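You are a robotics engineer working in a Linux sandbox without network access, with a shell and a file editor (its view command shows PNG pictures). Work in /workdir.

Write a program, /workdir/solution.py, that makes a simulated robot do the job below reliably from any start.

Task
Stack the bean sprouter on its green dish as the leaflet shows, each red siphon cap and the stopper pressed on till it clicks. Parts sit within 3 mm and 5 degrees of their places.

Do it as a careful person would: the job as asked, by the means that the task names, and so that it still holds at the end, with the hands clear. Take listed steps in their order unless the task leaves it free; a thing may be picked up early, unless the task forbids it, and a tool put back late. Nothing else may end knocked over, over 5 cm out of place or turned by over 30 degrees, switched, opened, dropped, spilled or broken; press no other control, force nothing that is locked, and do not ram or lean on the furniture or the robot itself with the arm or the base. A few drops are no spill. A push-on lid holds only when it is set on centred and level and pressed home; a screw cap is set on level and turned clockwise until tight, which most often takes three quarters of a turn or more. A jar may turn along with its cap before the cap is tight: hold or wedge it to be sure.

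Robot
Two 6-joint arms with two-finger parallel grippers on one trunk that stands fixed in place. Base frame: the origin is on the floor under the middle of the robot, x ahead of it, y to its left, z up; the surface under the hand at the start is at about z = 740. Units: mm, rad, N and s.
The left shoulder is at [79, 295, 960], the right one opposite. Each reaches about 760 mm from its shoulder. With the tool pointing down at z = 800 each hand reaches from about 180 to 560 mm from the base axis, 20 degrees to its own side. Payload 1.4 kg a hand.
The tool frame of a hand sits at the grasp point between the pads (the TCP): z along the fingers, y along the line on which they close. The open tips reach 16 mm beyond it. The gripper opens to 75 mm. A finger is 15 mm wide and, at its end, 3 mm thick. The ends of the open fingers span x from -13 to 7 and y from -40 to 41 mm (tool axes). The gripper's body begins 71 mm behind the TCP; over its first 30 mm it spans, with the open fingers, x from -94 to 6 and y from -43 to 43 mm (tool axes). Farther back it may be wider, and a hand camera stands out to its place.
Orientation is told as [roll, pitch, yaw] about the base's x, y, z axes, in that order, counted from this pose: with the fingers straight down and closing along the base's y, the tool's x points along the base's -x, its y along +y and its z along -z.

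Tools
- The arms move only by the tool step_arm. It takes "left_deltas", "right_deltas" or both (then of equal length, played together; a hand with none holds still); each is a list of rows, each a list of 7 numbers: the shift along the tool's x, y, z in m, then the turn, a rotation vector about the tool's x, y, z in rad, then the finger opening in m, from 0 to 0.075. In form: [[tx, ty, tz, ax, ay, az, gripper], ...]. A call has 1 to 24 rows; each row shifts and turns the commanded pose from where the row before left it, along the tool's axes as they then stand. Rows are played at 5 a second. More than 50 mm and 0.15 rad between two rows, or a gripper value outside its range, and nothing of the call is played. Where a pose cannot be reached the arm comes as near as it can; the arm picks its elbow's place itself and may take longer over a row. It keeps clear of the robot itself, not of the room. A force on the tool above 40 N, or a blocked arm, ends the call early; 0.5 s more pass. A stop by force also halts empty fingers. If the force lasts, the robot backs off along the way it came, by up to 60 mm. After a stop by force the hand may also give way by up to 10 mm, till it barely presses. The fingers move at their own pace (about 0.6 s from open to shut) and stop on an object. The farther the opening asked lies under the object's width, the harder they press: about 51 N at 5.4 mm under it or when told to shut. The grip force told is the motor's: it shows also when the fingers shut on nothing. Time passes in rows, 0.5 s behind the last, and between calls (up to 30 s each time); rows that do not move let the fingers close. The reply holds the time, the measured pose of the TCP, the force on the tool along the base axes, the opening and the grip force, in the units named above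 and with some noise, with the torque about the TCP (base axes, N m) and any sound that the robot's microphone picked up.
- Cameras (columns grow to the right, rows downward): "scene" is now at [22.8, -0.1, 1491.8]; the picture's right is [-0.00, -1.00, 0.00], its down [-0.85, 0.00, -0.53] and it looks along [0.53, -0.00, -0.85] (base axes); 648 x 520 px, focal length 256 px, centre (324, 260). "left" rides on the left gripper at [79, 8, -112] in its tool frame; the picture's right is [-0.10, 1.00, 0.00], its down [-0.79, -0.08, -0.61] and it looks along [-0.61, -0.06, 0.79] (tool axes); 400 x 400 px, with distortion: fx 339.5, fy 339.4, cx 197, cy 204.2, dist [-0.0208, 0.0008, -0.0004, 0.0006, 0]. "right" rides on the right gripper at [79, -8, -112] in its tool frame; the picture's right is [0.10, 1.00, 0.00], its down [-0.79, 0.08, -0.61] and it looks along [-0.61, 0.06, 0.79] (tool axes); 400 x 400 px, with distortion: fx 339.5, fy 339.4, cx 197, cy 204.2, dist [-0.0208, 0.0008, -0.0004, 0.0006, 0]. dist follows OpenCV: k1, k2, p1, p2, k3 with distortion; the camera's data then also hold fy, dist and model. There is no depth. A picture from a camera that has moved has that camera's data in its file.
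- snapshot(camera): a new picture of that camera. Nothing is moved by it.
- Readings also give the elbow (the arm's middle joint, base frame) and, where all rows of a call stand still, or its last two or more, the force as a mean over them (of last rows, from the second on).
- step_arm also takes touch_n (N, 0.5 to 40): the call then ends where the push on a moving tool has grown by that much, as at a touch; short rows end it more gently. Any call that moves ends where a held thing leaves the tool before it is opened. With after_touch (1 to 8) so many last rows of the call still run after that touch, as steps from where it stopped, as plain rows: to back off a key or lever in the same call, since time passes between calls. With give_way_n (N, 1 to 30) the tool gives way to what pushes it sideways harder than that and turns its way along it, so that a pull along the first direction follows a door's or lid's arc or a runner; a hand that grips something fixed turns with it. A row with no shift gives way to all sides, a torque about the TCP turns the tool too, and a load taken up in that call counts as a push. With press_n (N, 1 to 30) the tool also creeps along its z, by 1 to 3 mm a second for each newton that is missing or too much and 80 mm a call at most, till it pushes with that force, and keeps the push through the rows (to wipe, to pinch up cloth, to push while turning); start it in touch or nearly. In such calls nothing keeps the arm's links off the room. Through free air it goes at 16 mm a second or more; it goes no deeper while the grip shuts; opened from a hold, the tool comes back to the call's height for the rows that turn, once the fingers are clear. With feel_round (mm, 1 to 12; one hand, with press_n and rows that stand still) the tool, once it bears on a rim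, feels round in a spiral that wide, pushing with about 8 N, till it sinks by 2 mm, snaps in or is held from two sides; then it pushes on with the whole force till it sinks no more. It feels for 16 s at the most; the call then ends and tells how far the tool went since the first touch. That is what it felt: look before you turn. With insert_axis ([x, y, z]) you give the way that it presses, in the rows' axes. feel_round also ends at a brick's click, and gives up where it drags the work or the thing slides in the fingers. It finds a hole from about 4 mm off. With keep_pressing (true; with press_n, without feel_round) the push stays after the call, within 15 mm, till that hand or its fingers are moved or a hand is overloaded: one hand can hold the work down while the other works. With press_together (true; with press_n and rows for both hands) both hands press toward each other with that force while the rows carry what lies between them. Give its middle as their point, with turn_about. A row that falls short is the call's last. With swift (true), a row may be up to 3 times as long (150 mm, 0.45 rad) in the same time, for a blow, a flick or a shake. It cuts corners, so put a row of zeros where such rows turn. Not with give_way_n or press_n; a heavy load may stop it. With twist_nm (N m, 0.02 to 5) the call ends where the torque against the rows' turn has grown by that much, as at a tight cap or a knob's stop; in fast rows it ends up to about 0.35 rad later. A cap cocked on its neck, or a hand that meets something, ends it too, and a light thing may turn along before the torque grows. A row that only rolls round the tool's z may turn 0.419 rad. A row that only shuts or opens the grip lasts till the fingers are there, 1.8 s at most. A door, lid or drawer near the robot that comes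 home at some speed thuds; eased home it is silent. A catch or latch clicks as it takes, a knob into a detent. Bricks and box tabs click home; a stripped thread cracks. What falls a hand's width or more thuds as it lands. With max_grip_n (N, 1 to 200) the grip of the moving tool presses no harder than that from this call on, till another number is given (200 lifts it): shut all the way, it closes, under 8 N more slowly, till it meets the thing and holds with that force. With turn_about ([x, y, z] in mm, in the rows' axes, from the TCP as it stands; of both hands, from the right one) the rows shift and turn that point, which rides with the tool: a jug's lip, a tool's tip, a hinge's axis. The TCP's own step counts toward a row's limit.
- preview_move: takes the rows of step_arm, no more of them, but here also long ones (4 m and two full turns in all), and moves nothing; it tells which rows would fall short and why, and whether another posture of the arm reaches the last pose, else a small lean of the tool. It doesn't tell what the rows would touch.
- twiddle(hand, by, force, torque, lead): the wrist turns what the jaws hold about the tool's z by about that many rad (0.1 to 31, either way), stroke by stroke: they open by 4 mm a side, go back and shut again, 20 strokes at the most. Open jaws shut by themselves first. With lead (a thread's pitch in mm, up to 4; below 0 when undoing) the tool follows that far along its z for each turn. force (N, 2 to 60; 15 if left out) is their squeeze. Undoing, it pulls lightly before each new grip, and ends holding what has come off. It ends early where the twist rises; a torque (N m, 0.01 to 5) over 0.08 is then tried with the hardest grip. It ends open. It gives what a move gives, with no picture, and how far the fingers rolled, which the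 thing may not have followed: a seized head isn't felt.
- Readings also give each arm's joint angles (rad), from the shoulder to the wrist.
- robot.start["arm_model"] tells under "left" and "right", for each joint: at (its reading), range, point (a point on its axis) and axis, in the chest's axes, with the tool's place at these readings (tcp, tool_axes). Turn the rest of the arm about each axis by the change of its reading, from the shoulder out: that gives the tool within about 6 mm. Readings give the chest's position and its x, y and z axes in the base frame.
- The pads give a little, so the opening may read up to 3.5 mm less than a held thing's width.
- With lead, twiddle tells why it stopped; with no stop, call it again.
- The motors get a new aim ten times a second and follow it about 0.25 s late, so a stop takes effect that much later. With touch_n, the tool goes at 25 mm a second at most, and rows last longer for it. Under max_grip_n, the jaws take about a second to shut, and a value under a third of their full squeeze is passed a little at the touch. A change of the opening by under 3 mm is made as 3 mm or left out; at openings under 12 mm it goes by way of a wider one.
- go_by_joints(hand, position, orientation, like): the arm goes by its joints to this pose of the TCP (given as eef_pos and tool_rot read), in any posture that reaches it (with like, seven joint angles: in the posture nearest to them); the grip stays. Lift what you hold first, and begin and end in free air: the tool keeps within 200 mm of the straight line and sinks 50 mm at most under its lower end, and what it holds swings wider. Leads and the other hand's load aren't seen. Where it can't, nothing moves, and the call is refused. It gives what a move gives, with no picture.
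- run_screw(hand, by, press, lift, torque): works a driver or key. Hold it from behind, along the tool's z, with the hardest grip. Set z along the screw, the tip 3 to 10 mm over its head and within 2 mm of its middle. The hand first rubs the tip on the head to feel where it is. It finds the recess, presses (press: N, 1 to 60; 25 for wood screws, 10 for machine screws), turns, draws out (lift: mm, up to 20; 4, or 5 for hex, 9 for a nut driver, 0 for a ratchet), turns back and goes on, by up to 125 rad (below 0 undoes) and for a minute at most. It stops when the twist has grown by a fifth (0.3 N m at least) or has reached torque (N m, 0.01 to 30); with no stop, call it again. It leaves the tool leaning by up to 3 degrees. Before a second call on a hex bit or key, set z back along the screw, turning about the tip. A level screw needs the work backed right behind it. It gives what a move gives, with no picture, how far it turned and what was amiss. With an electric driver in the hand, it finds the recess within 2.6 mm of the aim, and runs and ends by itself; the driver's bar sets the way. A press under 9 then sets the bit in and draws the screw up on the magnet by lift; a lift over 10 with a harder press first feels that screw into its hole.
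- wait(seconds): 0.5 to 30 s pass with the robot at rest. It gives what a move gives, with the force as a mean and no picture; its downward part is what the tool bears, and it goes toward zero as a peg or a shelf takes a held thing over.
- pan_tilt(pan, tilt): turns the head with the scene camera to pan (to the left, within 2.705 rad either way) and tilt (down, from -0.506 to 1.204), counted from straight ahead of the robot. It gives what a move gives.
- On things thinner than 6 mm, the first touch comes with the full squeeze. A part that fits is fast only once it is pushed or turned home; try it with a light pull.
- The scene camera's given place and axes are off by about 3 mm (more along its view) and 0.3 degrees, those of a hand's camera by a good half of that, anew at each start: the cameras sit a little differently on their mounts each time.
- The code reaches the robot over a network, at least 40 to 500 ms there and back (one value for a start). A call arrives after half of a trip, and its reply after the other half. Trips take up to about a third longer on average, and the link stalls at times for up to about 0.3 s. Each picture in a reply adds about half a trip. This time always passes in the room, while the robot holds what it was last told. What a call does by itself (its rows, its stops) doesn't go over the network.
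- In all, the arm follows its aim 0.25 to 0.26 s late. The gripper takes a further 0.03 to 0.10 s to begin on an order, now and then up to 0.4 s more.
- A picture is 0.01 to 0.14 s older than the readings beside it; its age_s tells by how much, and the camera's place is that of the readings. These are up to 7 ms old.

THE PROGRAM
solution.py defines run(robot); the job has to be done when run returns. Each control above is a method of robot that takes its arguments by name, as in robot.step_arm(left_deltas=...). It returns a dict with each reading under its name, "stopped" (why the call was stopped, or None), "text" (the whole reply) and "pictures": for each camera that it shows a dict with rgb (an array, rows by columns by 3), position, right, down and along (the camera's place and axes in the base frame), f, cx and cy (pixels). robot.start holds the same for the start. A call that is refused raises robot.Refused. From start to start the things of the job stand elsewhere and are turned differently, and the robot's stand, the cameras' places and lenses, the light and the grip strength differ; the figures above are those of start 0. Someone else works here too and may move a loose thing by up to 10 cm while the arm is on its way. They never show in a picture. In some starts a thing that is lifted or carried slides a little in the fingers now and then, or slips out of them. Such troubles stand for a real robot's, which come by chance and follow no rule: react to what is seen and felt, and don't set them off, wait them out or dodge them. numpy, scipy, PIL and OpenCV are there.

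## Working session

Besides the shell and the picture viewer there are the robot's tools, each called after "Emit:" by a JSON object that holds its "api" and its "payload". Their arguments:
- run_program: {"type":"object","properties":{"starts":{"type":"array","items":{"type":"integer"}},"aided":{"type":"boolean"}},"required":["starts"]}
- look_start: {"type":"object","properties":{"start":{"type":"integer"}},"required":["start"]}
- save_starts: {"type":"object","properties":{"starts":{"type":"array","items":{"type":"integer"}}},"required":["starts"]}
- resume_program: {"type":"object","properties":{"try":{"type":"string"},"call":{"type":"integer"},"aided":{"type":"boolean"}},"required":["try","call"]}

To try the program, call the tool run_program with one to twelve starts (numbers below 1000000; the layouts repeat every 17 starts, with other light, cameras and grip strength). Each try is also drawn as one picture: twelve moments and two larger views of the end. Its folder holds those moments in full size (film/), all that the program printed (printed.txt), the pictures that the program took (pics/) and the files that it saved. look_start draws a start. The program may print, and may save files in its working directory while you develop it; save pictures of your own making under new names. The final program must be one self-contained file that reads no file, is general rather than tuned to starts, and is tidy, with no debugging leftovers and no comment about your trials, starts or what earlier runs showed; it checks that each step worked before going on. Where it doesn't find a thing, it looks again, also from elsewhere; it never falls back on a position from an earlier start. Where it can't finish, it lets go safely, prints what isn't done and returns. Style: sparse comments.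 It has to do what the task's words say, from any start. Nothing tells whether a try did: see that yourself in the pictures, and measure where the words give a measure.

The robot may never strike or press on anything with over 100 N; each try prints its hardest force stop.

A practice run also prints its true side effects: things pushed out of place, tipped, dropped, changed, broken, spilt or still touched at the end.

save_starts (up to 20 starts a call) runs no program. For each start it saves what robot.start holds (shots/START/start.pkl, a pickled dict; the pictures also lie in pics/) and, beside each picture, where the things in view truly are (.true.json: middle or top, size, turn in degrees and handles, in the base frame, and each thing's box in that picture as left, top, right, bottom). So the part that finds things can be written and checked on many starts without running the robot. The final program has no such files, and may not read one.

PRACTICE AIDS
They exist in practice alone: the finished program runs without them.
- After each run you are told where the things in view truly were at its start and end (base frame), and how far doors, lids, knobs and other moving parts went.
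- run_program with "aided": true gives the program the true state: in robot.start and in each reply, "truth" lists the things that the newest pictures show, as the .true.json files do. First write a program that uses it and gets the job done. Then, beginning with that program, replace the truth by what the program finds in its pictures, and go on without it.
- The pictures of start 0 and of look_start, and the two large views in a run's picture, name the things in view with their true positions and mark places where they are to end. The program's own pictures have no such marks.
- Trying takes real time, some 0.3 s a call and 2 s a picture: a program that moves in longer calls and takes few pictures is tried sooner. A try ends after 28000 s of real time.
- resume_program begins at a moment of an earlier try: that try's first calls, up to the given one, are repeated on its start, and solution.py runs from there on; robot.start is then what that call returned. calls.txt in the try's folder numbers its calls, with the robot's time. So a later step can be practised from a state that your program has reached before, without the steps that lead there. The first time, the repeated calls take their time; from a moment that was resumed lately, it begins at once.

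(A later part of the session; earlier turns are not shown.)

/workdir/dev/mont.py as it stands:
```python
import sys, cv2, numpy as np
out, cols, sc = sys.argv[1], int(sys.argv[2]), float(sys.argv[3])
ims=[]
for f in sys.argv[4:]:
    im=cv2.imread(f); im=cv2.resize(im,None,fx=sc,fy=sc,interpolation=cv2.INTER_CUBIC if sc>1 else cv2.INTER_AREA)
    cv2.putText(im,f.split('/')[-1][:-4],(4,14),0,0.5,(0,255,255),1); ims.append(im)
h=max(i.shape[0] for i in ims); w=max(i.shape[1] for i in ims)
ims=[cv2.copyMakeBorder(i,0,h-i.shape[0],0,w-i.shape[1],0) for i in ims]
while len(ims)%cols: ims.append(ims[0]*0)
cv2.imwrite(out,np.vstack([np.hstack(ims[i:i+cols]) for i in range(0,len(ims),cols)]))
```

View /workdir/m0.png

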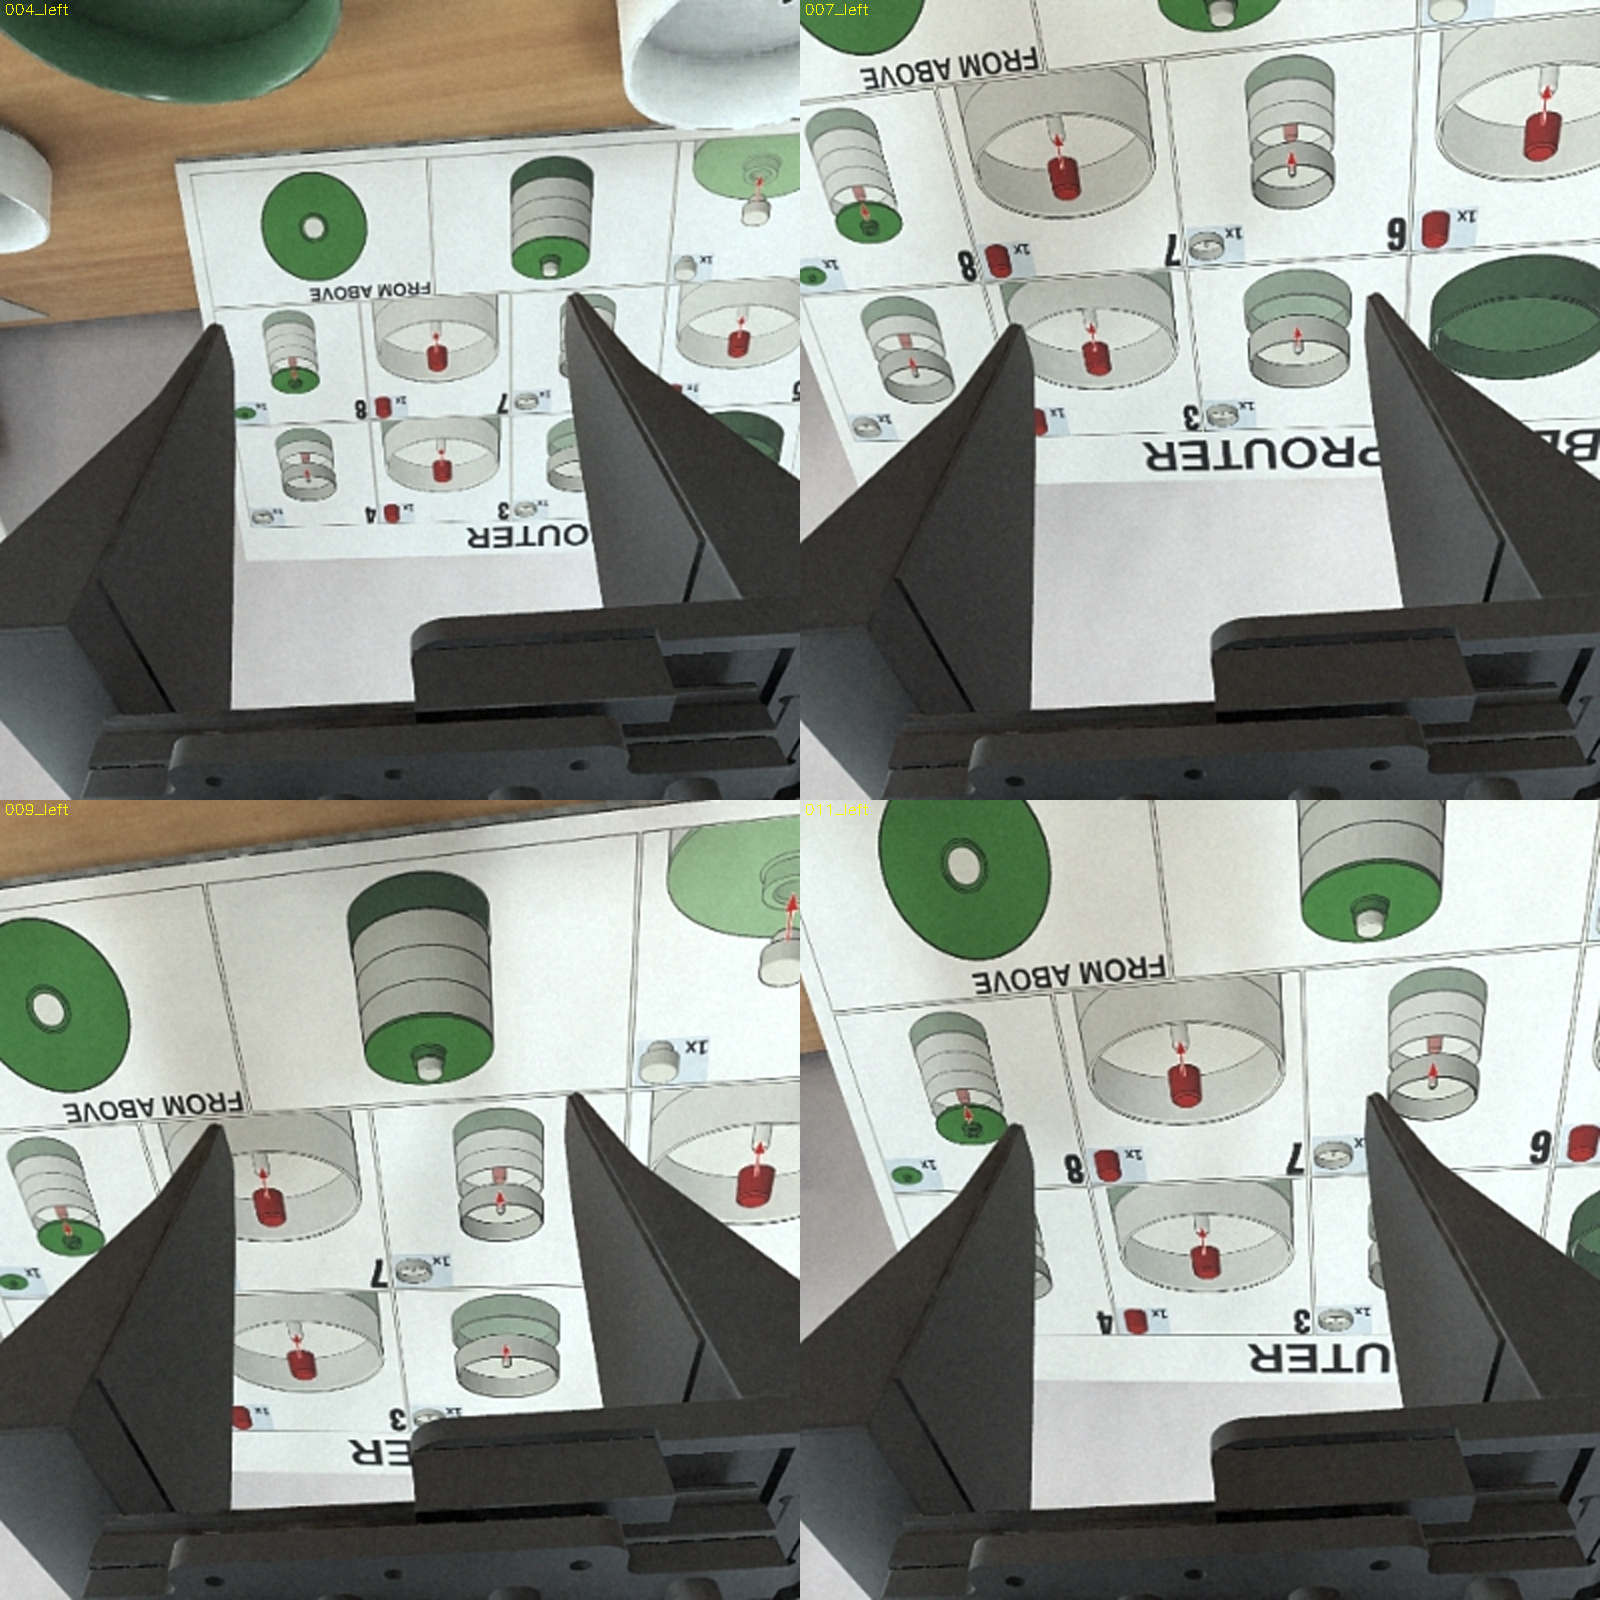

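View /workdir/m1.png

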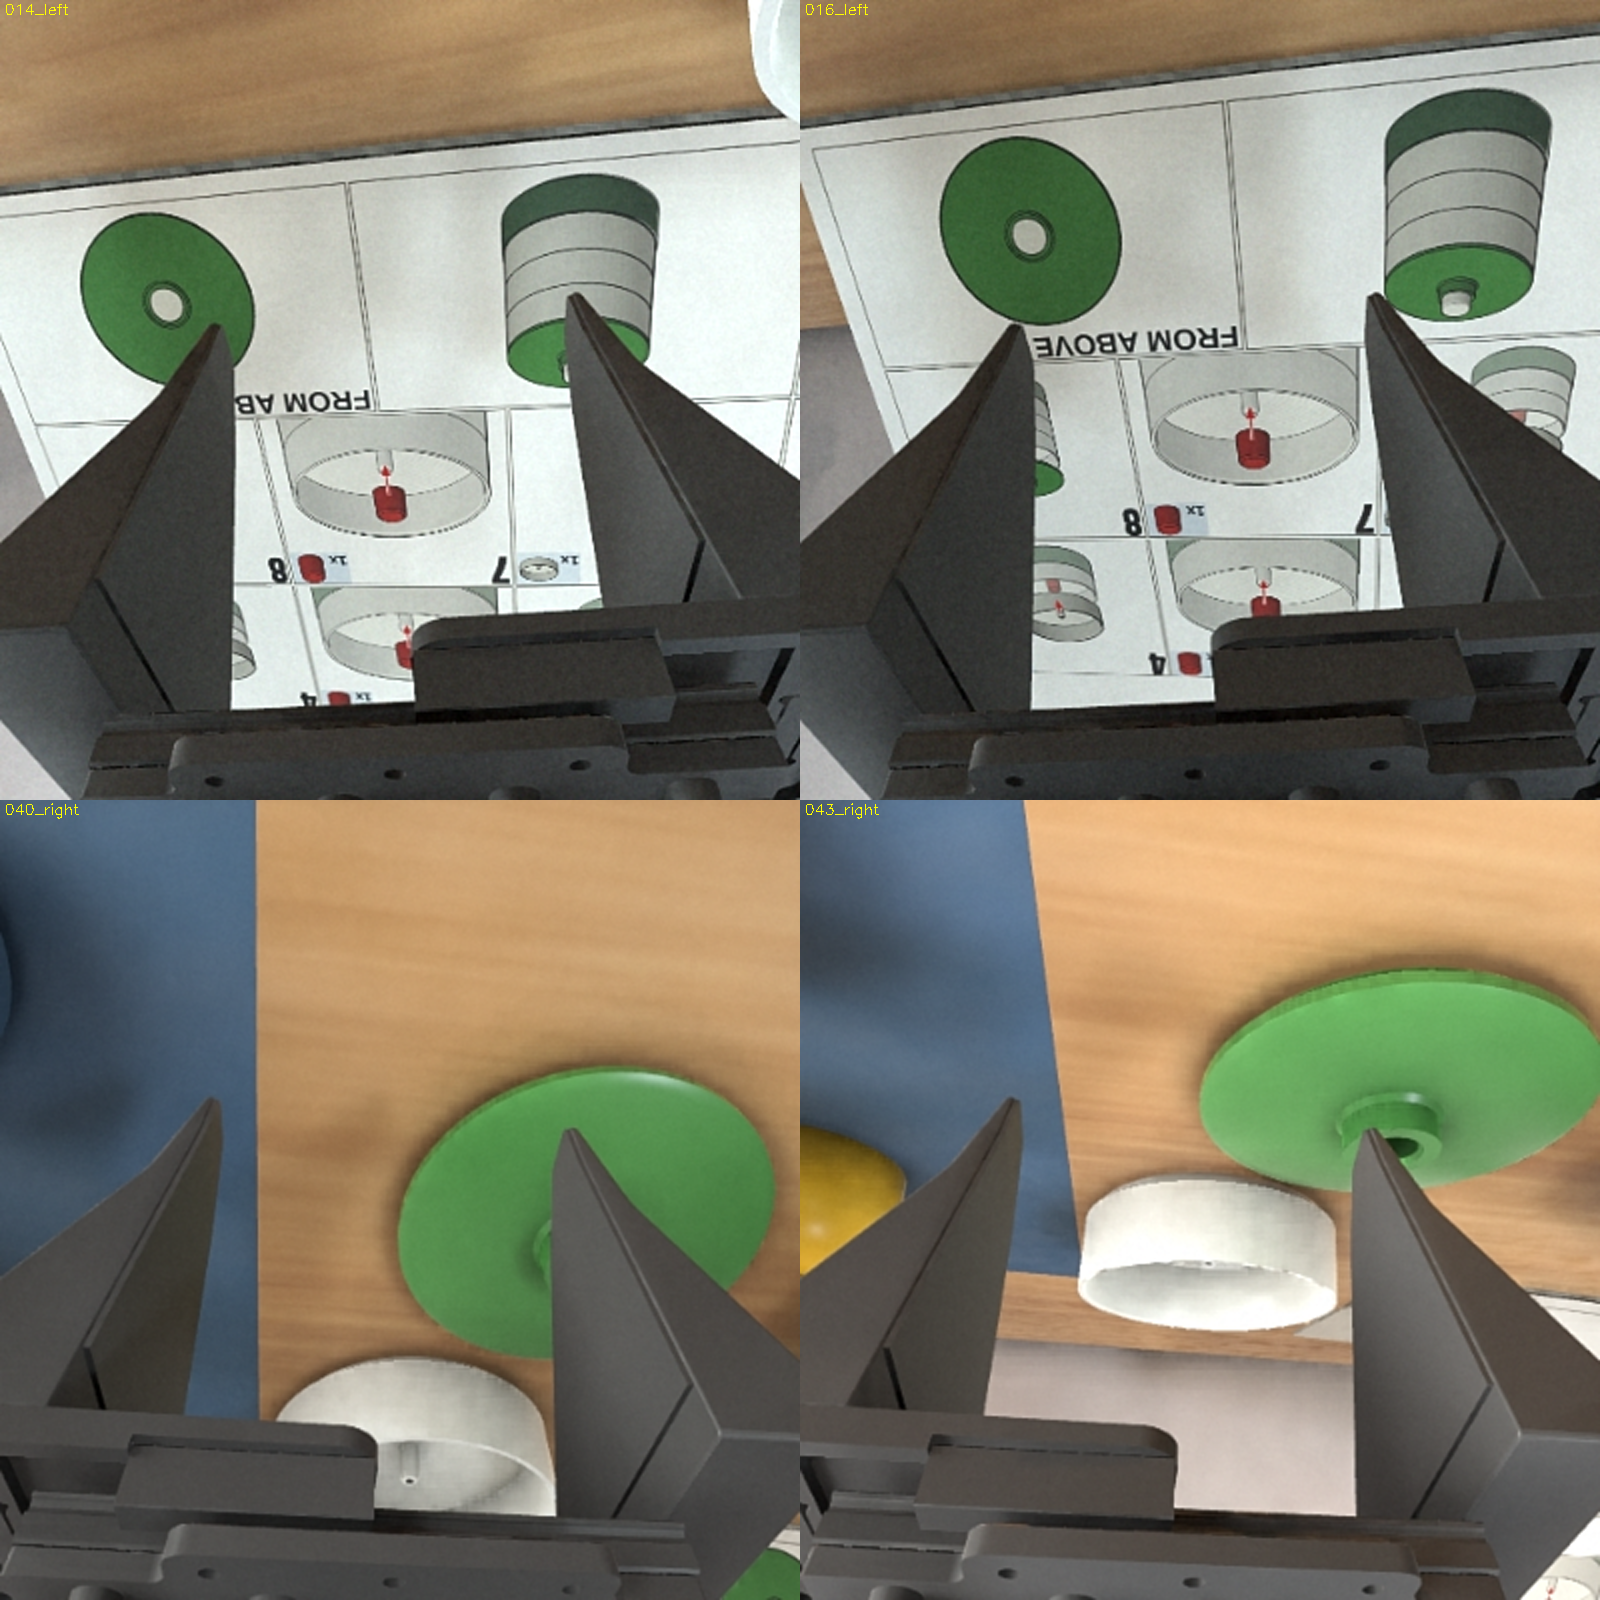

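```bash
cd /workdir/dev && cat > kin.py <<'E'
import cv2
import numpy as np
from scipy import ndimage
from scipy.spatial.transform import Rotation

UP = np.array([0.0, 0.0, 1.0])
DOWN_AXES = np.diag([-1.0, 1.0, -1.0])
JOINTS = [0, 1, 3, 4, 5, 6]


def norm(v):
    return float(np.linalg.norm(v))


def unit(v):
    return v / np.linalg.norm(v, axis=-1, keepdims=True)


def turn(vector):
    return cv2.Rodrigues(np.asarray(vector, float))[0]


def turn_of(matrix):
    return Rotation.from_matrix(matrix).as_rotvec()


def tool_axes(rpy):
    return Rotation.from_euler("xyz", rpy).as_matrix() @ DOWN_AXES


def leaning(yaw, pitch):
    """Tool axes with level jaws, the fingers leaning by pitch toward the heading yaw."""
    return turn([0, 0, yaw]) @ turn([0, -pitch, 0]) @ DOWN_AXES


def angle_about(axis, a, b):
    a, b = a - axis * (axis @ a), b - axis * (axis @ b)
    return np.arctan2(np.linalg.det([axis, a, b]), a @ b)


class Chain:
    """Closed-form kinematics of one arm, built from the robot's arm model."""

    def __init__(self, start, side):
        model = start["arm_model"][side]
        chest = np.array(start["chest position"])
        self.at = np.array(model["at"])[JOINTS]
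        self.range = np.array(model["range"])[JOINTS]
        self.point = np.array(model["point"])[JOINTS] + chest
        self.axis = unit(np.array(model["axis"])[JOINTS])
        self.tcp = np.array(model["tcp"]) + chest
        self.axes = turn(turn_of(np.array(model["tool_axes"]).T))
        self.wrist = self.point[5] + self.axis[5] * (self.axis[5] @ (self.point[4] - self.point[5]))

    def forward(self, q):
        rot, shift = np.eye(3), np.zeros(3)
        for point, axis, angle in zip(self.point, self.axis, q - self.at):
            step = turn(axis * angle)
            shift, rot = shift + rot @ (point - step @ point), rot @ step
        return rot @ self.tcp + shift, rot @ self.axes

    def inverse(self, pos, axes):
        """Joint angles for a pose, and the reach (mm) that the arm has to spare there."""
        a, p = self.axis, self.point
        rot = axes @ self.axes.T
        wrist = pos + rot @ (self.wrist - self.tcp)
        base = angle_about(a[0], self.wrist - p[0], wrist - p[0])
        back = turn(-a[0] * base)
        rot, wrist = back @ rot, p[0] + back @ (wrist - p[0])
        roll_axis = rot @ a[5]
        side = np.sign(np.linalg.det([a[1], a[4], a[5]]))
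        swing = side * (np.arcsin(np.clip(a[1] @ roll_axis, -1, 1)) - np.arcsin(a[1] @ a[5]))
        swung = turn(a[4] * swing)
        pitch = angle_about(a[1], swung @ a[5], roll_axis)
        pitched = turn(a[1] * pitch)
        roll = angle_about(a[5], a[4], swung.T @ pitched.T @ rot @ a[4])
        span = wrist - pitched @ (self.wrist - p[3]) - p[1]
        upper, fore = p[2] - p[1], p[3] - p[2]
        cosine = (span @ span - upper @ upper - fore @ fore) / (2 * norm(upper) * norm(fore))
        bent = angle_about(a[1], upper, fore)
        elbow = np.sign(bent) * np.arccos(np.clip(cosine, -1, 0.97)) - bent
        shoulder = angle_about(a[1], upper + turn(a[1] * elbow) @ fore, span)
        q = self.at + [base, shoulder, elbow, pitch - shoulder - elbow, swing, roll]
        q[5] = (q[5] + np.pi) % (2 * np.pi) - np.pi
        return q, norm(upper) + norm(fore) - norm(span)

    def slack(self, pos, axes):
        """How well a pose is reached, in mm of reach or its like in joint travel; below 0 it is not."""
        q, spare = self.inverse(pos, axes)
        travel = np.minimum(q - self.range[:, 0], self.range[:, 1] - q).min()
        return min(spare - 5, 200 * (travel - 0.03))

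    def nearest(self, pos, axes):
        q = self.inverse(pos, axes)[0]
        return self.forward(np.clip(q, self.range[:, 0] + 0.03, self.range[:, 1] - 0.03))
E
cat > t2.py <<'E'
from kin import *
import pickle,time
np.set_printoptions(suppress=True, precision=3, linewidth=200)
s=pickle.load(open('../shots/0/start.pkl','rb'))
rng=np.random.default_rng(0)
for side in ('left','right'):
    c=Chain(s,side)
    print(norm(c.point[2]-c.point[1]),norm(c.point[3]-c.point[2]), c.axes.T@(c.wrist-c.tcp), angle_about(c.axis[1],c.point[2]-c.point[1],c.point[3]-c.point[2]),c.at)
    for k in range(5):
        q=c.at+rng.uniform(-.6,.6,6); p,R=c.forward(q); t=time.time(); q2,sp=c.inverse(p,R); print(q2-q,sp,time.time()-t)
c=Chain(s,'left')
print(c.slack(np.array([660,10,919.]),leaning(-.262,.838)),c.inverse(np.array([660,10,919.]),leaning(-.262,.838)))
print(c.inverse(np.array([660,-20,850.]),leaning(-.262,.838)))
E
python3 t2.py
cat > base0.py <<'E'
import pickle
np.set_printoptions(suppress=True, precision=2, linewidth=200)
LOG=[]
class Arm:
    def __init__(s, robot, side):
        s.robot=robot; s.side=side; s.read(robot.start); s.cp=s.p.copy(); s.cR=s.R.copy(); s.grip=75; s.chain=Chain(robot.start,side)
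    def read(s, r):
        s.r=r; s.p=np.array(r[s.side+'_eef_pos']); s.R=tool_axes(r[s.side+'_tool_rot']); s.F=np.array(r[s.side+'_contact_force']); s.gap=r[s.side+'_finger_gap']
    def move(s, p, R, grip=None, step=40, rest=0, quiet=False, **kw):
        if grip is not None: s.grip=grip
        p=np.array(p,float); w=turn_of(s.cR.T@R); n=int(max(1,np.ceil(norm(p-s.cp)/step),np.ceil(norm(w)/0.13)))
        rows=[];p0,R0=s.cp,s.cR
        for i in range(1,n+1):
            pk,Rk=p0+(p-p0)*i/n,R0@turn(w*i/n)
            if s.chain.slack(pk,Rk)<0: pk,Rk=s.chain.nearest(pk,Rk); print('clip')
            rows.append([*(s.cR.T@(pk-s.cp)/1000),*turn_of(s.cR.T@Rk),s.grip/1000]); s.cp,s.cR=pk,Rk
        rows+=[[0]*6+[s.grip/1000]]*rest
        for i in range(0,len(rows),24):
            r=s.robot.step_arm(**{s.side+'_deltas':[[float(x) for x in a] for a in rows[i:i+24]]},**kw)
        s.read(r)
        qc=s.chain.inverse(s.cp,s.cR)[0]; qm=s.chain.inverse(s.p,s.R)[0]
        LOG.append(dict(kind='move',side=s.side,cp=s.cp,cR=s.cR,p=s.p,R=s.R,qc=qc,qm=qm,r=r))
        extra=[l for l in r['text'].split('\n') if not l.startswith(('left_','right_','chest','head','clock')) and 'joints allow' not in l]
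        if not quiet or extra: print(s.side,'cmd',s.cp,'err',s.p-s.cp,'dq',1000*(qm-qc),'F',s.F,'gap',s.gap,extra)
        if r['stopped']: s.cp=s.p.copy(); s.cR=s.R.copy()
        return r
    def snap(s,tag=''):
        r=s.robot.snapshot(camera=s.side); LOG.append(dict(kind='snap',side=s.side,p=s.p,R=s.R,gap=s.gap,pic=r['pictures'][s.side],truth=r.get('truth'),tag=tag)); return r
def scene(robot):
    r=robot.snapshot(camera='scene'); LOG.append(dict(kind='scene',pic=r['pictures']['scene'],truth=r.get('truth'))); return r
def ori(yaw,pitch): return leaning(np.radians(yaw),np.radians(pitch))
def run(robot):
    try: main(robot)
    finally: pickle.dump(LOG,open('log.pkl','wb'))
E
cat > e2.py <<'E'
def main(robot):
    L=Arm(robot,'left'); Rr=Arm(robot,'right')
    park={'left':([230,480,1000],ori(45,10)),'right':([230,-480,1000],ori(-45,10))}
    L.move(*park['left']); Rr.move(*park['right'])
    T=scene(robot)['truth']
    for name in ('sprouter dish','sprouting tray','sprouter lid','siphon cap','sprouter stopper'):
        t=[t for t in T if t['name']==name][0]; c=np.array(t['centre']); c[2]=t['foot_top_z'][1]
        A=L if c[1]>0 else Rr
        d=c-A.chain.point[0]; yaw=np.degrees(np.arctan2(d[1],d[0]))
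        A.move(c+[-40,0,150],ori(yaw,30))
        near=[np.array(t['centre']) for t in A.snap(name)['truth'] if t['name']==name]
        if near: c[:2]=min(near,key=lambda x:norm(x-c))[:2]
        for h,pitch in ((120,0),(70,15),(30,-15),(30,0),(30,20),(30,38)):
            p=c+[0,0,h]
            R=ori(yaw,pitch)
            if h>40: p=c+R@np.array([-0.6,0,0.8])*-h
            if A.chain.slack(p,R)>0: A.move(p,R); A.snap(name)
        A.move(c+[-40,0,150],ori(yaw,30))
        A.move(*park[A.side])
    for A,y in ((L,200),(Rr,-100)):
        A.move([480,y,1100],ori(0,60))
        for g in (75,50,25,0):
            A.move(A.cp,A.cR,grip=g,rest=3); A.snap('gap')
        A.move(*park[A.side],grip=75)
    scene(robot)
E
cat kin.py base0.py e2.py > ../solution.py
```

```text
263.96920274910866 252.3092546855941 [ -44.009   -0.006 -166.342] 1.2672379113118626 [0.248 0.189 1.507 1.443 1.569 0.246]
[-0. -0.  0.  0. -0. -0.] 32.75265233994935 0.00022792816162109375
[ 0.  0. -0.  0. -0.  0.] 108.28673268332324 0.0001583099365234375
[-0. -0. -0.  0. -0. -0.] 146.05095803401002 0.0001494884490966797
[-0. -0. -0.  0. -0. -0.] 31.39216524377673 0.00014519691467285156
[-0.  0. -0.  0.  0. -0.] 208.2879719884067 0.00015664100646972656
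263.9830486982072 252.3326772338454 [ -43.964    0.082 -166.277] 1.3090139858092407 [0.775 0.305 1.549 1.284 1.573 0.771]
[ 0. -0.  0. -0.  0.  0.] 48.18236323330018 0.00014853477478027344
[ 0.  0.  0. -0. -0.  0.] 201.31073114050974 0.0001595020294189453
[ 0.  0. -0.  0. -0.  0.] 87.07851925357255 0.0001423358917236328
[-0.  0.  0. -0.  0. -0.] 166.539886380611 0.00014472007751464844
[ 0.  0. -0.  0.  0.  0.] 97.45032162418676 0.00014090538024902344
-11.446265792330564 (array([0.481, 1.153, 0.486, 0.676, 1.733, 0.148]), -6.446265792330564)
(array([0.526, 1.288, 0.486, 0.547, 1.766, 0.179]), -5.135814446208201)
```

Emit:
{"api": "run_program", "payload": {"starts": [9,13], "aided": true}}

```text
start 9: the program ran to its end; ended at 98 s after 98 calls; force stops 0; side effects: squeezer jug is still touched; picture: runs/004_start9/film.png
truly, at the start (base frame, mm): sprouter dish middle [489.0, 106.0, 760.0], turned -76.0 degrees; sprouting tray middle [323.0, 291.0, 762.0], turned 85.0 degrees; sprouting tray middle [553.0, 305.0, 762.0], turned 72.0 degrees; sprouting tray middle [546.0, -150.0, 762.0], turned 92.0 degrees; sprouter lid middle [354.0, -188.0, 753.0], turned -68.0 degrees; siphon cap middle [486.0, -4.0, 751.0], turned -173.0 degrees; siphon cap middle [412.0, -44.0, 751.0], turned 140.0 degrees; siphon cap middle [356.0, -23.0, 751.0], turned -114.0 degrees; sprouter stopper middle [276.0, -68.0, 752.0], turned 7.0 degrees; squeezer strainer middle [340.0, -350.0, 754.0], turned -90.0 degrees; squeezer cover middle [530.0, -360.0, 777.0], turned -90.0 degrees; lemon cone middle [310.0, -460.0, 765.0], turned -90.0 degrees; squeezer jug middle [430.0, -470.0, 774.0], turned -90.0 degrees; bean sprouter leaflet middle [759.0,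 99.0, 873.0], turned -93.0 degrees
truly, at the end (base frame, mm): sprouter dish middle [489.0, 106.0, 760.0], turned -76.0 degrees; sprouting tray middle [323.0, 291.0, 762.0], turned 85.0 degrees; sprouting tray middle [553.0, 305.0, 762.0], turned 72.0 degrees; sprouting tray middle [546.0, -150.0, 762.0], turned 92.0 degrees; sprouter lid middle [354.0, -188.0, 753.0], turned -68.0 degrees; siphon cap middle [486.0, -4.0, 751.0], turned -173.0 degrees; siphon cap middle [412.0, -44.0, 751.0], turned 140.0 degrees; siphon cap middle [356.0, -23.0, 751.0], turned -114.0 degrees; sprouter stopper middle [276.0, -68.0, 752.0], turned 7.0 degrees; squeezer jug middle [433.0, -477.0, 774.0], turned -83.0 degrees; lemon cone middle [310.0, -460.0, 765.0], turned -90.0 degrees; lime cone middle [310.0, -550.0, 757.0], turned -90.0 degrees; squeezer strainer middle [340.0, -350.0, 754.0], turned -90.0 degrees; squeezer cover middle [530.0, -360.0, 777.0], turned -90.0 degrees; lemon squeezer leaflet middle [799.0, -570.0, 873.0], turned -90.0 degrees
err [ 0.9 -1.4 -1.1] dq [-3.53  7.01 -5.71  6.77  2.93 -0.2 ] F [ 3.5  3.3 -1.7] gap 75.0 []
right cmd [276. -68. 794.] err [ 0.3 -0.7 -0.6] dq [ 1.15  3.37 -8.33 15.2   7.1   2.75] F [ 1.4  2.3 -0.6] gap 75.0 []
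right cmd [236. -68. 914.] err [  33.1   -2.3 -107.4] dq [-103.83  291.33  304.53 -714.25  -47.77  -87.54] F [ 3.3  1.1 -4.9] gap 75.0 ["right hand out of reach, approached as far as the arm can: row 1 (row 1: the arm would meet the robot's body; short by 16.0 mm and 0.017 rad)"]
right cmd [ 230. -480. 1000.] err [  39.1  409.7 -193.3] dq [ 1648.69   179.99   801.33 -1446.75    16.34    42.01] F [-0.3 -0.5 -2.5] gap 75.0 ["right hand out of reach, approached as far as the arm can: row 1 (row 1: the arm would meet the robot's body; short by 32.0 mm and 0.122 rad)"]
left cmd [ 480.  200. 1100.] err [-3.8  1.6 -2.5] dq [-3.21 -8.83  9.23 11.5  -5.45  4.18] F [-5.   2.3 -4.7] gap 75.0 []
left cmd [ 480.  200. 1100.] err [-3.8  1.4 -2.4] dq [-3.61 -9.01  9.1  11.4  -7.76  3.86] F [-1.4  1.1 -1.6] gap 75.0 []
left cmd [ 480.  200. 1100.] err [-3.5  1.7 -2.9] dq [-5.08 -7.23  8.04 12.5  -9.34  3.62] F [-1.   1.3 -1.5] gap 49.9 []
left cmd [ 480.  200. 1100.] err [-3.3  1.4 -1.4] dq [-4.14 -8.19  5.86 11.64 -8.14  4.01] F [-1.2  0.6 -1.4] gap 25.0 []
left cmd [ 480.  200. 1100.] err [-2.3  1.2 -0.4] dq [-4.32 -7.46  4.93  6.6  -7.85  3.99] F [0.1 0.7 0.6] gap 0.0 []
left cmd [ 230.  480. 1000.] err [ 0.1 -2.  -0.7] dq [ 2.27 -5.76  8.02 -2.63 -4.34  3.81] F [-0.6 -2.8 -3.7] gap 75.0 []
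right cmd [ 480. -100. 1100.] err [-210.7   30.4 -292.6] dq [ 244.76  -17.08 1075.19 -736.9  -495.58 -310.22] F [-0.2 -0.9 -1.3] gap 75.0 ["right hand out of reach, approached as far as the arm can: row 1 (row 1: the arm would meet the robot's body; short by 38.0 mm and 0.105 rad)"]
right cmd [ 480. -100. 1100.] err [-210.7   30.4 -292.6] dq [ 244.76  -17.08 1075.19 -736.9  -495.58 -310.22] F [-0.3  0.4 -0.7] gap 75.0 []
right cmd [ 480. -100. 1100.] err [-210.1   31.3 -291.8] dq [ 245.39  -16.53 1068.81 -730.08 -495.22 -309.71] F [ 0.7 -1.4 -0.6] gap 49.9 []
right cmd [ 480. -100. 1100.] err [-209.9   32.  -291.4] dq [ 249.28  -16.8  1068.64 -732.55 -489.65 -309.03] F [ 0.6  0.2 -1. ] gap 25.0 []
right cmd [ 480. -100. 1100.] err [-209.8   31.9 -291.4] dq [ 246.41  -16.87 1068.73 -732.65 -493.97 -308.13] F [ 0.9  1.6 -0.9] gap 0.0 []
right cmd [ 230. -480. 1000.] err [ 133.2  -37.8 -185.8] dq [ 371.53  736.45 -124.08 -470.41  291.11 -484.76] F [-5.3  2.3  1.4] gap 75.0 []

start 13: the program ran to its end; ended at 117 s after 92 calls; force stops 0; side effects: none; picture: runs/004_start13/film.png
truly, at the start (base frame, mm): sprouter dish middle [481.0, 45.0, 760.0], turned -91.0 degrees; sprouting tray middle [375.0, 243.0, 762.0], turned -87.0 degrees; sprouting tray middle [563.0, 257.0, 762.0], turned -71.0 degrees; sprouting tray middle [574.0, -180.0, 762.0], turned -177.0 degrees; sprouter lid middle [368.0, -157.0, 753.0], turned -161.0 degrees; siphon cap middle [268.0, 27.0, 751.0], turned 149.0 degrees; siphon cap middle [619.0, 96.0, 751.0], turned -31.0 degrees; siphon cap middle [316.0, 139.0, 751.0], turned 77.0 degrees; sprouter stopper middle [586.0, -18.0, 752.0], turned 117.0 degrees; squeezer strainer middle [340.0, -350.0, 754.0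], turned -90.0 degrees; squeezer cover middle [530.0, -360.0, 777.0], turned -90.0 degrees; lemon cone middle [310.0, -460.0, 765.0], turned -90.0 degrees; squeezer jug middle [430.0, -470.0, 774.0], turned -90.0 degrees
truly, at the end (base frame, mm): sprouter dish middle [481.0, 45.0, 760.0], turned -91.0 degrees; sprouting tray middle [375.0, 243.0, 762.0], turned -87.0 degrees; sprouting tray middle [563.0, 257.0, 762.0], turned -71.0 degrees; sprouting tray middle [574.0, -180.0, 762.0], turned -177.0 degrees; sprouter lid middle [368.0, -157.0, 753.0], turned -161.0 degrees; siphon cap middle [268.0, 27.0, 751.0], turned 149.0 degrees; siphon cap middle [619.0, 96.0, 751.0], turned -31.0 degrees; siphon cap middle [316.0, 139.0, 751.0], turned 77.0 degrees; sprouter stopper middle [586.0, -18.0, 752.0], turned 117.0 degrees; lemon cone middle [310.0, -460.0, 765.0], turned -90.0 degrees; lime cone middle [310.0, -550.0, 757.0], turned -90.0 degrees; squeezer strainer middle [340.0, -350.0, 754.0], turned -90.0 degrees; squeezer jug middle [430.0, -470.0, 774.0], turned -90.0 degrees; squeezer cover middle [530.0, -360.0, 777.0], turned -90.0 degrees
.35] F [ 1.7 -3.3 -0.6] gap 75.0 []
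left cmd [268.  27. 793.] err [-0.2 -1.5 -1.6] dq [  4.21  11.08 -12.26  10.41   3.5    4.57] F [-1.9  1.7 -0.1] gap 75.0 []
left cmd [228.  27. 913.] err [ 0.3  1.  -2.5] dq [-3.11  3.34  6.21 -6.14 -2.12 -2.9 ] F [-2.   4.6 -2.9] gap 75.0 []
left cmd [ 230.  480. 1000.] err [ 0.7 -4.6 -2.1] dq [ 12.26 -12.6   19.76  -8.51  -4.06  -0.13] F [-2.9 -3.1 -4.3] gap 75.0 []
right cmd [546. -18. 914.] err [ 2.6 -2.3  0.9] dq [-4.85 -0.47 -0.97 -3.82  4.4   3.72] F [-10.7  -5.8  -3. ] gap 75.0 []
right cmd [537.48 -44.02 807.22] err [1.12 2.02 2.98] dq [ 3.83 -2.74 -5.6  -0.87  5.03  0.1 ] F [ 4.9  3.9 -0.6] gap 75.0 []
right cmd [586. -18. 794.] err [-0.3  0.8 -3.6] dq [ 1.38 10.77 -8.38  2.83 -0.21 -0.27] F [10.3  5.3 -1.6] gap 75.0 []
right cmd [546. -18. 914.] err [ 1.9 -2.3 -8.8] dq [ -5.68   1.5   31.73 -31.7   -2.75  -4.66] F [7.  3.7 0.3] gap 75.0 []
right cmd [ 230. -480. 1000.] err [ 2.6 -0.7 -2.3] dq [  6.63   6.59   3.11 -11.23   2.88   5.16] F [-4.6  3.5 -4.1] gap 75.0 []
left cmd [ 480.  200. 1100.] err [-1.8  0.1  0.1] dq [ 0.32 -4.63  1.49  6.58  0.89 11.66] F [ 2.5 -1.4  2.7] gap 75.0 []
left cmd [ 480.  200. 1100.] err [-1.4  0.   0.2] dq [-0.29 -4.78  2.83  3.   -0.52 11.66] F [0.  0.7 1.2] gap 75.0 []
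left cmd [ 480.  200. 1100.] err [-1.2 -0.3 -0.4] dq [ 1.55 -1.21 -0.53  6.64  3.02 11.7 ] F [-1.8  1.1 -1.7] gap 50.1 []
left cmd [ 480.  200. 1100.] err [-1.1  0.  -0.4] dq [ 0.78 -1.88  0.88  4.57  1.17  4.9 ] F [-0.2  0.3 -0.9] gap 24.9 []
left cmd [ 480.  200. 1100.] err [-1.1  0.  -0.4] dq [ 1.52 -1.51  0.44  5.06  3.5   6.38] F [-1.2  1.  -0.9] gap 0.0 []
left cmd [ 230.  480. 1000.] err [-0.7 -1.  -0.1] dq [ -2.78 -14.11  13.15  -9.36  -5.5   -1.11] F [-0.2 -1.6 -0.4] gap 75.0 []
right cmd [ 480. -100. 1100.] err [-1.3 -3.8 -2.2] dq [-6.24 -7.04 11.31  3.36 -2.67  0.52] F [-5.2 -4.8 -3.9] gap 75.0 []
right cmd [ 480. -100. 1100.] err [-1.2 -2.3 -1.7] dq [-3.47 -5.47  9.09  1.73 -2.35 -0.18] F [-1.6 -2.1 -2.1] gap 75.0 []
right cmd [ 480. -100. 1100.] err [-0.6 -2.1 -1. ] dq [-4.09 -6.42 10.53 -3.88 -3.17 -0.44] F [ 0.2 -0.1 -0.1] gap 50.1 []
right cmd [ 480. -100. 1100.] err [-0.3 -2.2 -0.2] dq [-4.79 -5.2   6.02 -0.8  -3.75 -0.89] F [-1.  -2.2 -1.8] gap 24.9 []
right cmd [ 480. -100. 1100.] err [-0.2 -2.2 -0.1] dq [-4.94 -4.83  5.21 -0.42 -3.87 -0.99] F [-1.9 -0.9 -1.7] gap 0.0 []
right cmd [ 230. -480. 1000.] err [ 1.9  0.  -0.5] dq [ 3.73 -2.06  3.84 -9.23 -1.05  6.27] F [ 2.1 -0.9  1.8] gap 75.0 []
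```

```bash
cd /workdir/runs/004_start9/pics; python3 /workdir/dev/mont.py /workdir/m0.png 6 0.75 $(ls *_left.png *_right.png | sort | sed -n 3,38p); cat ../printed.txt | head -30
```

```text
left cmd [ 230.  480. 1000.] err [-2.5 -0.1 -2. ] dq [-0.22 -6.22 13.66 -6.19  9.76 -1.6 ] F [-0.9 -1.8 -2.3] gap 75.0 []
right cmd [ 230. -480. 1000.] err [-3.1  2.4 -2.6] dq [ -0.9  -10.36  19.78  -3.94   1.93  -1.31] F [-2.4  4.4 -2.8] gap 75.0 []
left cmd [449. 106. 930.] err [0.3 3.  2.9] dq [ -8.04  -1.72 -11.21  18.42  -3.     3.99] F [-5.9  2.5 -2.2] gap 75.0 []
left cmd [423.39 135.65 876.  ] err [-0.69  0.05  1.7 ] dq [ 2.19 -9.49  8.4  -3.88  5.02  4.69] F [-7.   3.3 -1.3] gap 75.0 []
left cmd [438.82 128.68 823.22] err [ 0.78 -0.88 -2.12] dq [  0.34  15.97 -18.15  12.97  -1.05   3.72] F [ 5.7 -2.2 -0.6] gap 75.0 []
left cmd [489. 106. 810.] err [ 0.2 -1.9  1.1] dq [  3.5    3.73 -12.05   6.32  -0.    -0.  ] F [-12.4   6.3  -0.2] gap 75.0 []
left cmd [489. 106. 810.] err [ 0.2 -1.3 -2.4] dq [ 0.61  9.87 -7.89  2.08 -4.62  1.04] F [ 8.3 -4.  -1.2] gap 75.0 []
left cmd [489. 106. 810.] err [-1.   0.  -2.2] dq [-0.13  7.17 -8.08 13.14 -2.78  0.29] F [ 4.9 -2.2 -1.7] gap 75.0 []
left cmd [449. 106. 930.] err [-0.3 -1.5 -6.8] dq [  2.04  13.64   6.31 -11.49  -4.51  -3.7 ] F [-1.3  0.3 -2. ] gap 75.0 []
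left cmd [ 230.  480. 1000.] err [-1.2  0.   2. ] dq [-4.83 -3.74 -4.57  6.9  -2.25 -1.21] F [-3.9 -4.5 -4.2] gap 75.0 []
left cmd [283. 291. 934.] err [-0.6 -0.6  0.2] dq [ -6.77   0.88  -2.34   5.01 -13.49  -2.54] F [3.7 1.5 1.9] gap 75.0 []
left cmd [251.04 293.44 880.  ] err [-0.24  0.36  0.8 ] dq [-2.23 -2.38 -1.25  3.63  0.    1.59] F [-5.   0.5 -2.2] gap 75.0 []
left cmd [267.97 292.86 827.22] err [0.43 0.54 2.28] dq [ -4.23   3.16 -14.69  20.34  -2.85  -3.29] F [2.4 0.8 2.1] gap 75.0 []
left cmd [323. 291. 814.] err [-2.   1.2 -0.8] dq [ -4.21  -8.85  16.47 -12.42   0.1   -0.37] F [-6.1 -0.4  0.5] gap 75.0 []
left cmd [323. 291. 814.] err [-0.4  1.  -0.8] dq [-3.32  8.39 -6.09  6.7   0.02 -2.49] F [ 4.5 -0.1 -1. ] gap 75.0 []
left cmd [323. 291. 814.] err [-0.1  0.9 -0.2] dq [-4.89  6.89 -8.33 10.51 -3.35 -3.83] F [ 3.7 -0.3  0.6] gap 75.0 []
left cmd [323. 291. 814.] err [-0.1  0.1  0.6] dq [-1.74 -1.56 -5.98 12.77 -2.78 -2.3 ] F [ 5.3  0.2 -1.4] gap 75.0 []
left cmd [283. 291. 934.] err [-0.9  0.7 -4.4] dq [ -5.85   1.66  15.58 -13.67  -4.53  -2.61] F [-2.4 -1.  -4.1] gap 75.0 []
left cmd [ 230.  480. 1000.] err [ 1.7 -2.2 -1.4] dq [ 10.61  -7.05  11.95 -10.4    1.14   7.13] F [-2.6 -3.3 -2. ] gap 75.0 []
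right cmd [ 314. -188.  916.] err [-3.3 -0.6  2. ] dq [  3.   -11.21  -2.08  19.15   4.73  17.79] F [-3.5 -3.8 -1.6] gap 75.0 []
right cmd [ 286.72 -213.65  862.  ] err [-0.62 -0.45  1.1 ] dq [ -0.88 -12.12   7.94  -3.82   0.     0.4 ] F [-5.3 -1.6 -0.5] gap 75.0 []
right cmd [ 302.55 -207.62  809.22] err [1.65 0.02 1.68] dq [ -0.92   1.54 -10.94  11.2    2.09   0.35] F [0.3 0.5 2.3] gap 75.0 []
right cmd [ 354. -188.  796.] err [1.1 0.1 1.1] dq [-1.43 -2.29 -2.7   1.19 -0.96 -0.15] F [-5.3 -2.1  0.5] gap 75.0 []
right cmd [ 354. -188.  796.] err [ 0.2 -0.2 -1.3] dq [ -1.13  11.66 -10.91   9.25  -0.02   2.14] F [ 5.1  2.1 -2. ] gap 75.0 []
right cmd [ 354. -188.  796.] err [ 0.6 -0.6 -1.4] dq [ -3.43  11.49 -10.73   9.3   -1.39   1.74] F [ 2.9  1.9 -0.6] gap 75.0 []
right cmd [ 354. -188.  796.] err [ 0.2 -0.5 -1.8] dq [ -1.3   10.27 -10.2   12.15   1.2    1.57] F [ 2.2  1.9 -2.1] gap 75.0 []
right cmd [ 314. -188.  916.] err [ 0.6 -2.6 -2.2] dq [-11.83   6.21   2.4   -2.34  -7.04 -11.59] F [-0.6 -1.  -3. ] gap 75.0 []
right cmd [ 230. -480. 1000.] err [-2.2  1.2 -1.5] dq [ -6.44 -10.59  15.55  -6.1   -8.45 -13.62] F [-3.8  3.2 -4.9] gap 75.0 []
right cmd [446.  -4. 913.] err [-0.6 -4.7  2.4] dq [ -6.56 -19.51  22.15  -7.97   1.68   2.32] F [3.9 2.6 0.5] gap 75.0 []
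right cmd [426.88 -45.09 859.  ] err [-1.58  0.29  2.3 ] dq [  2.9  -18.4   23.94 -12.53   2.03   4.31] F [-6.8 -5.  -1.5] gap 75.0 []
```

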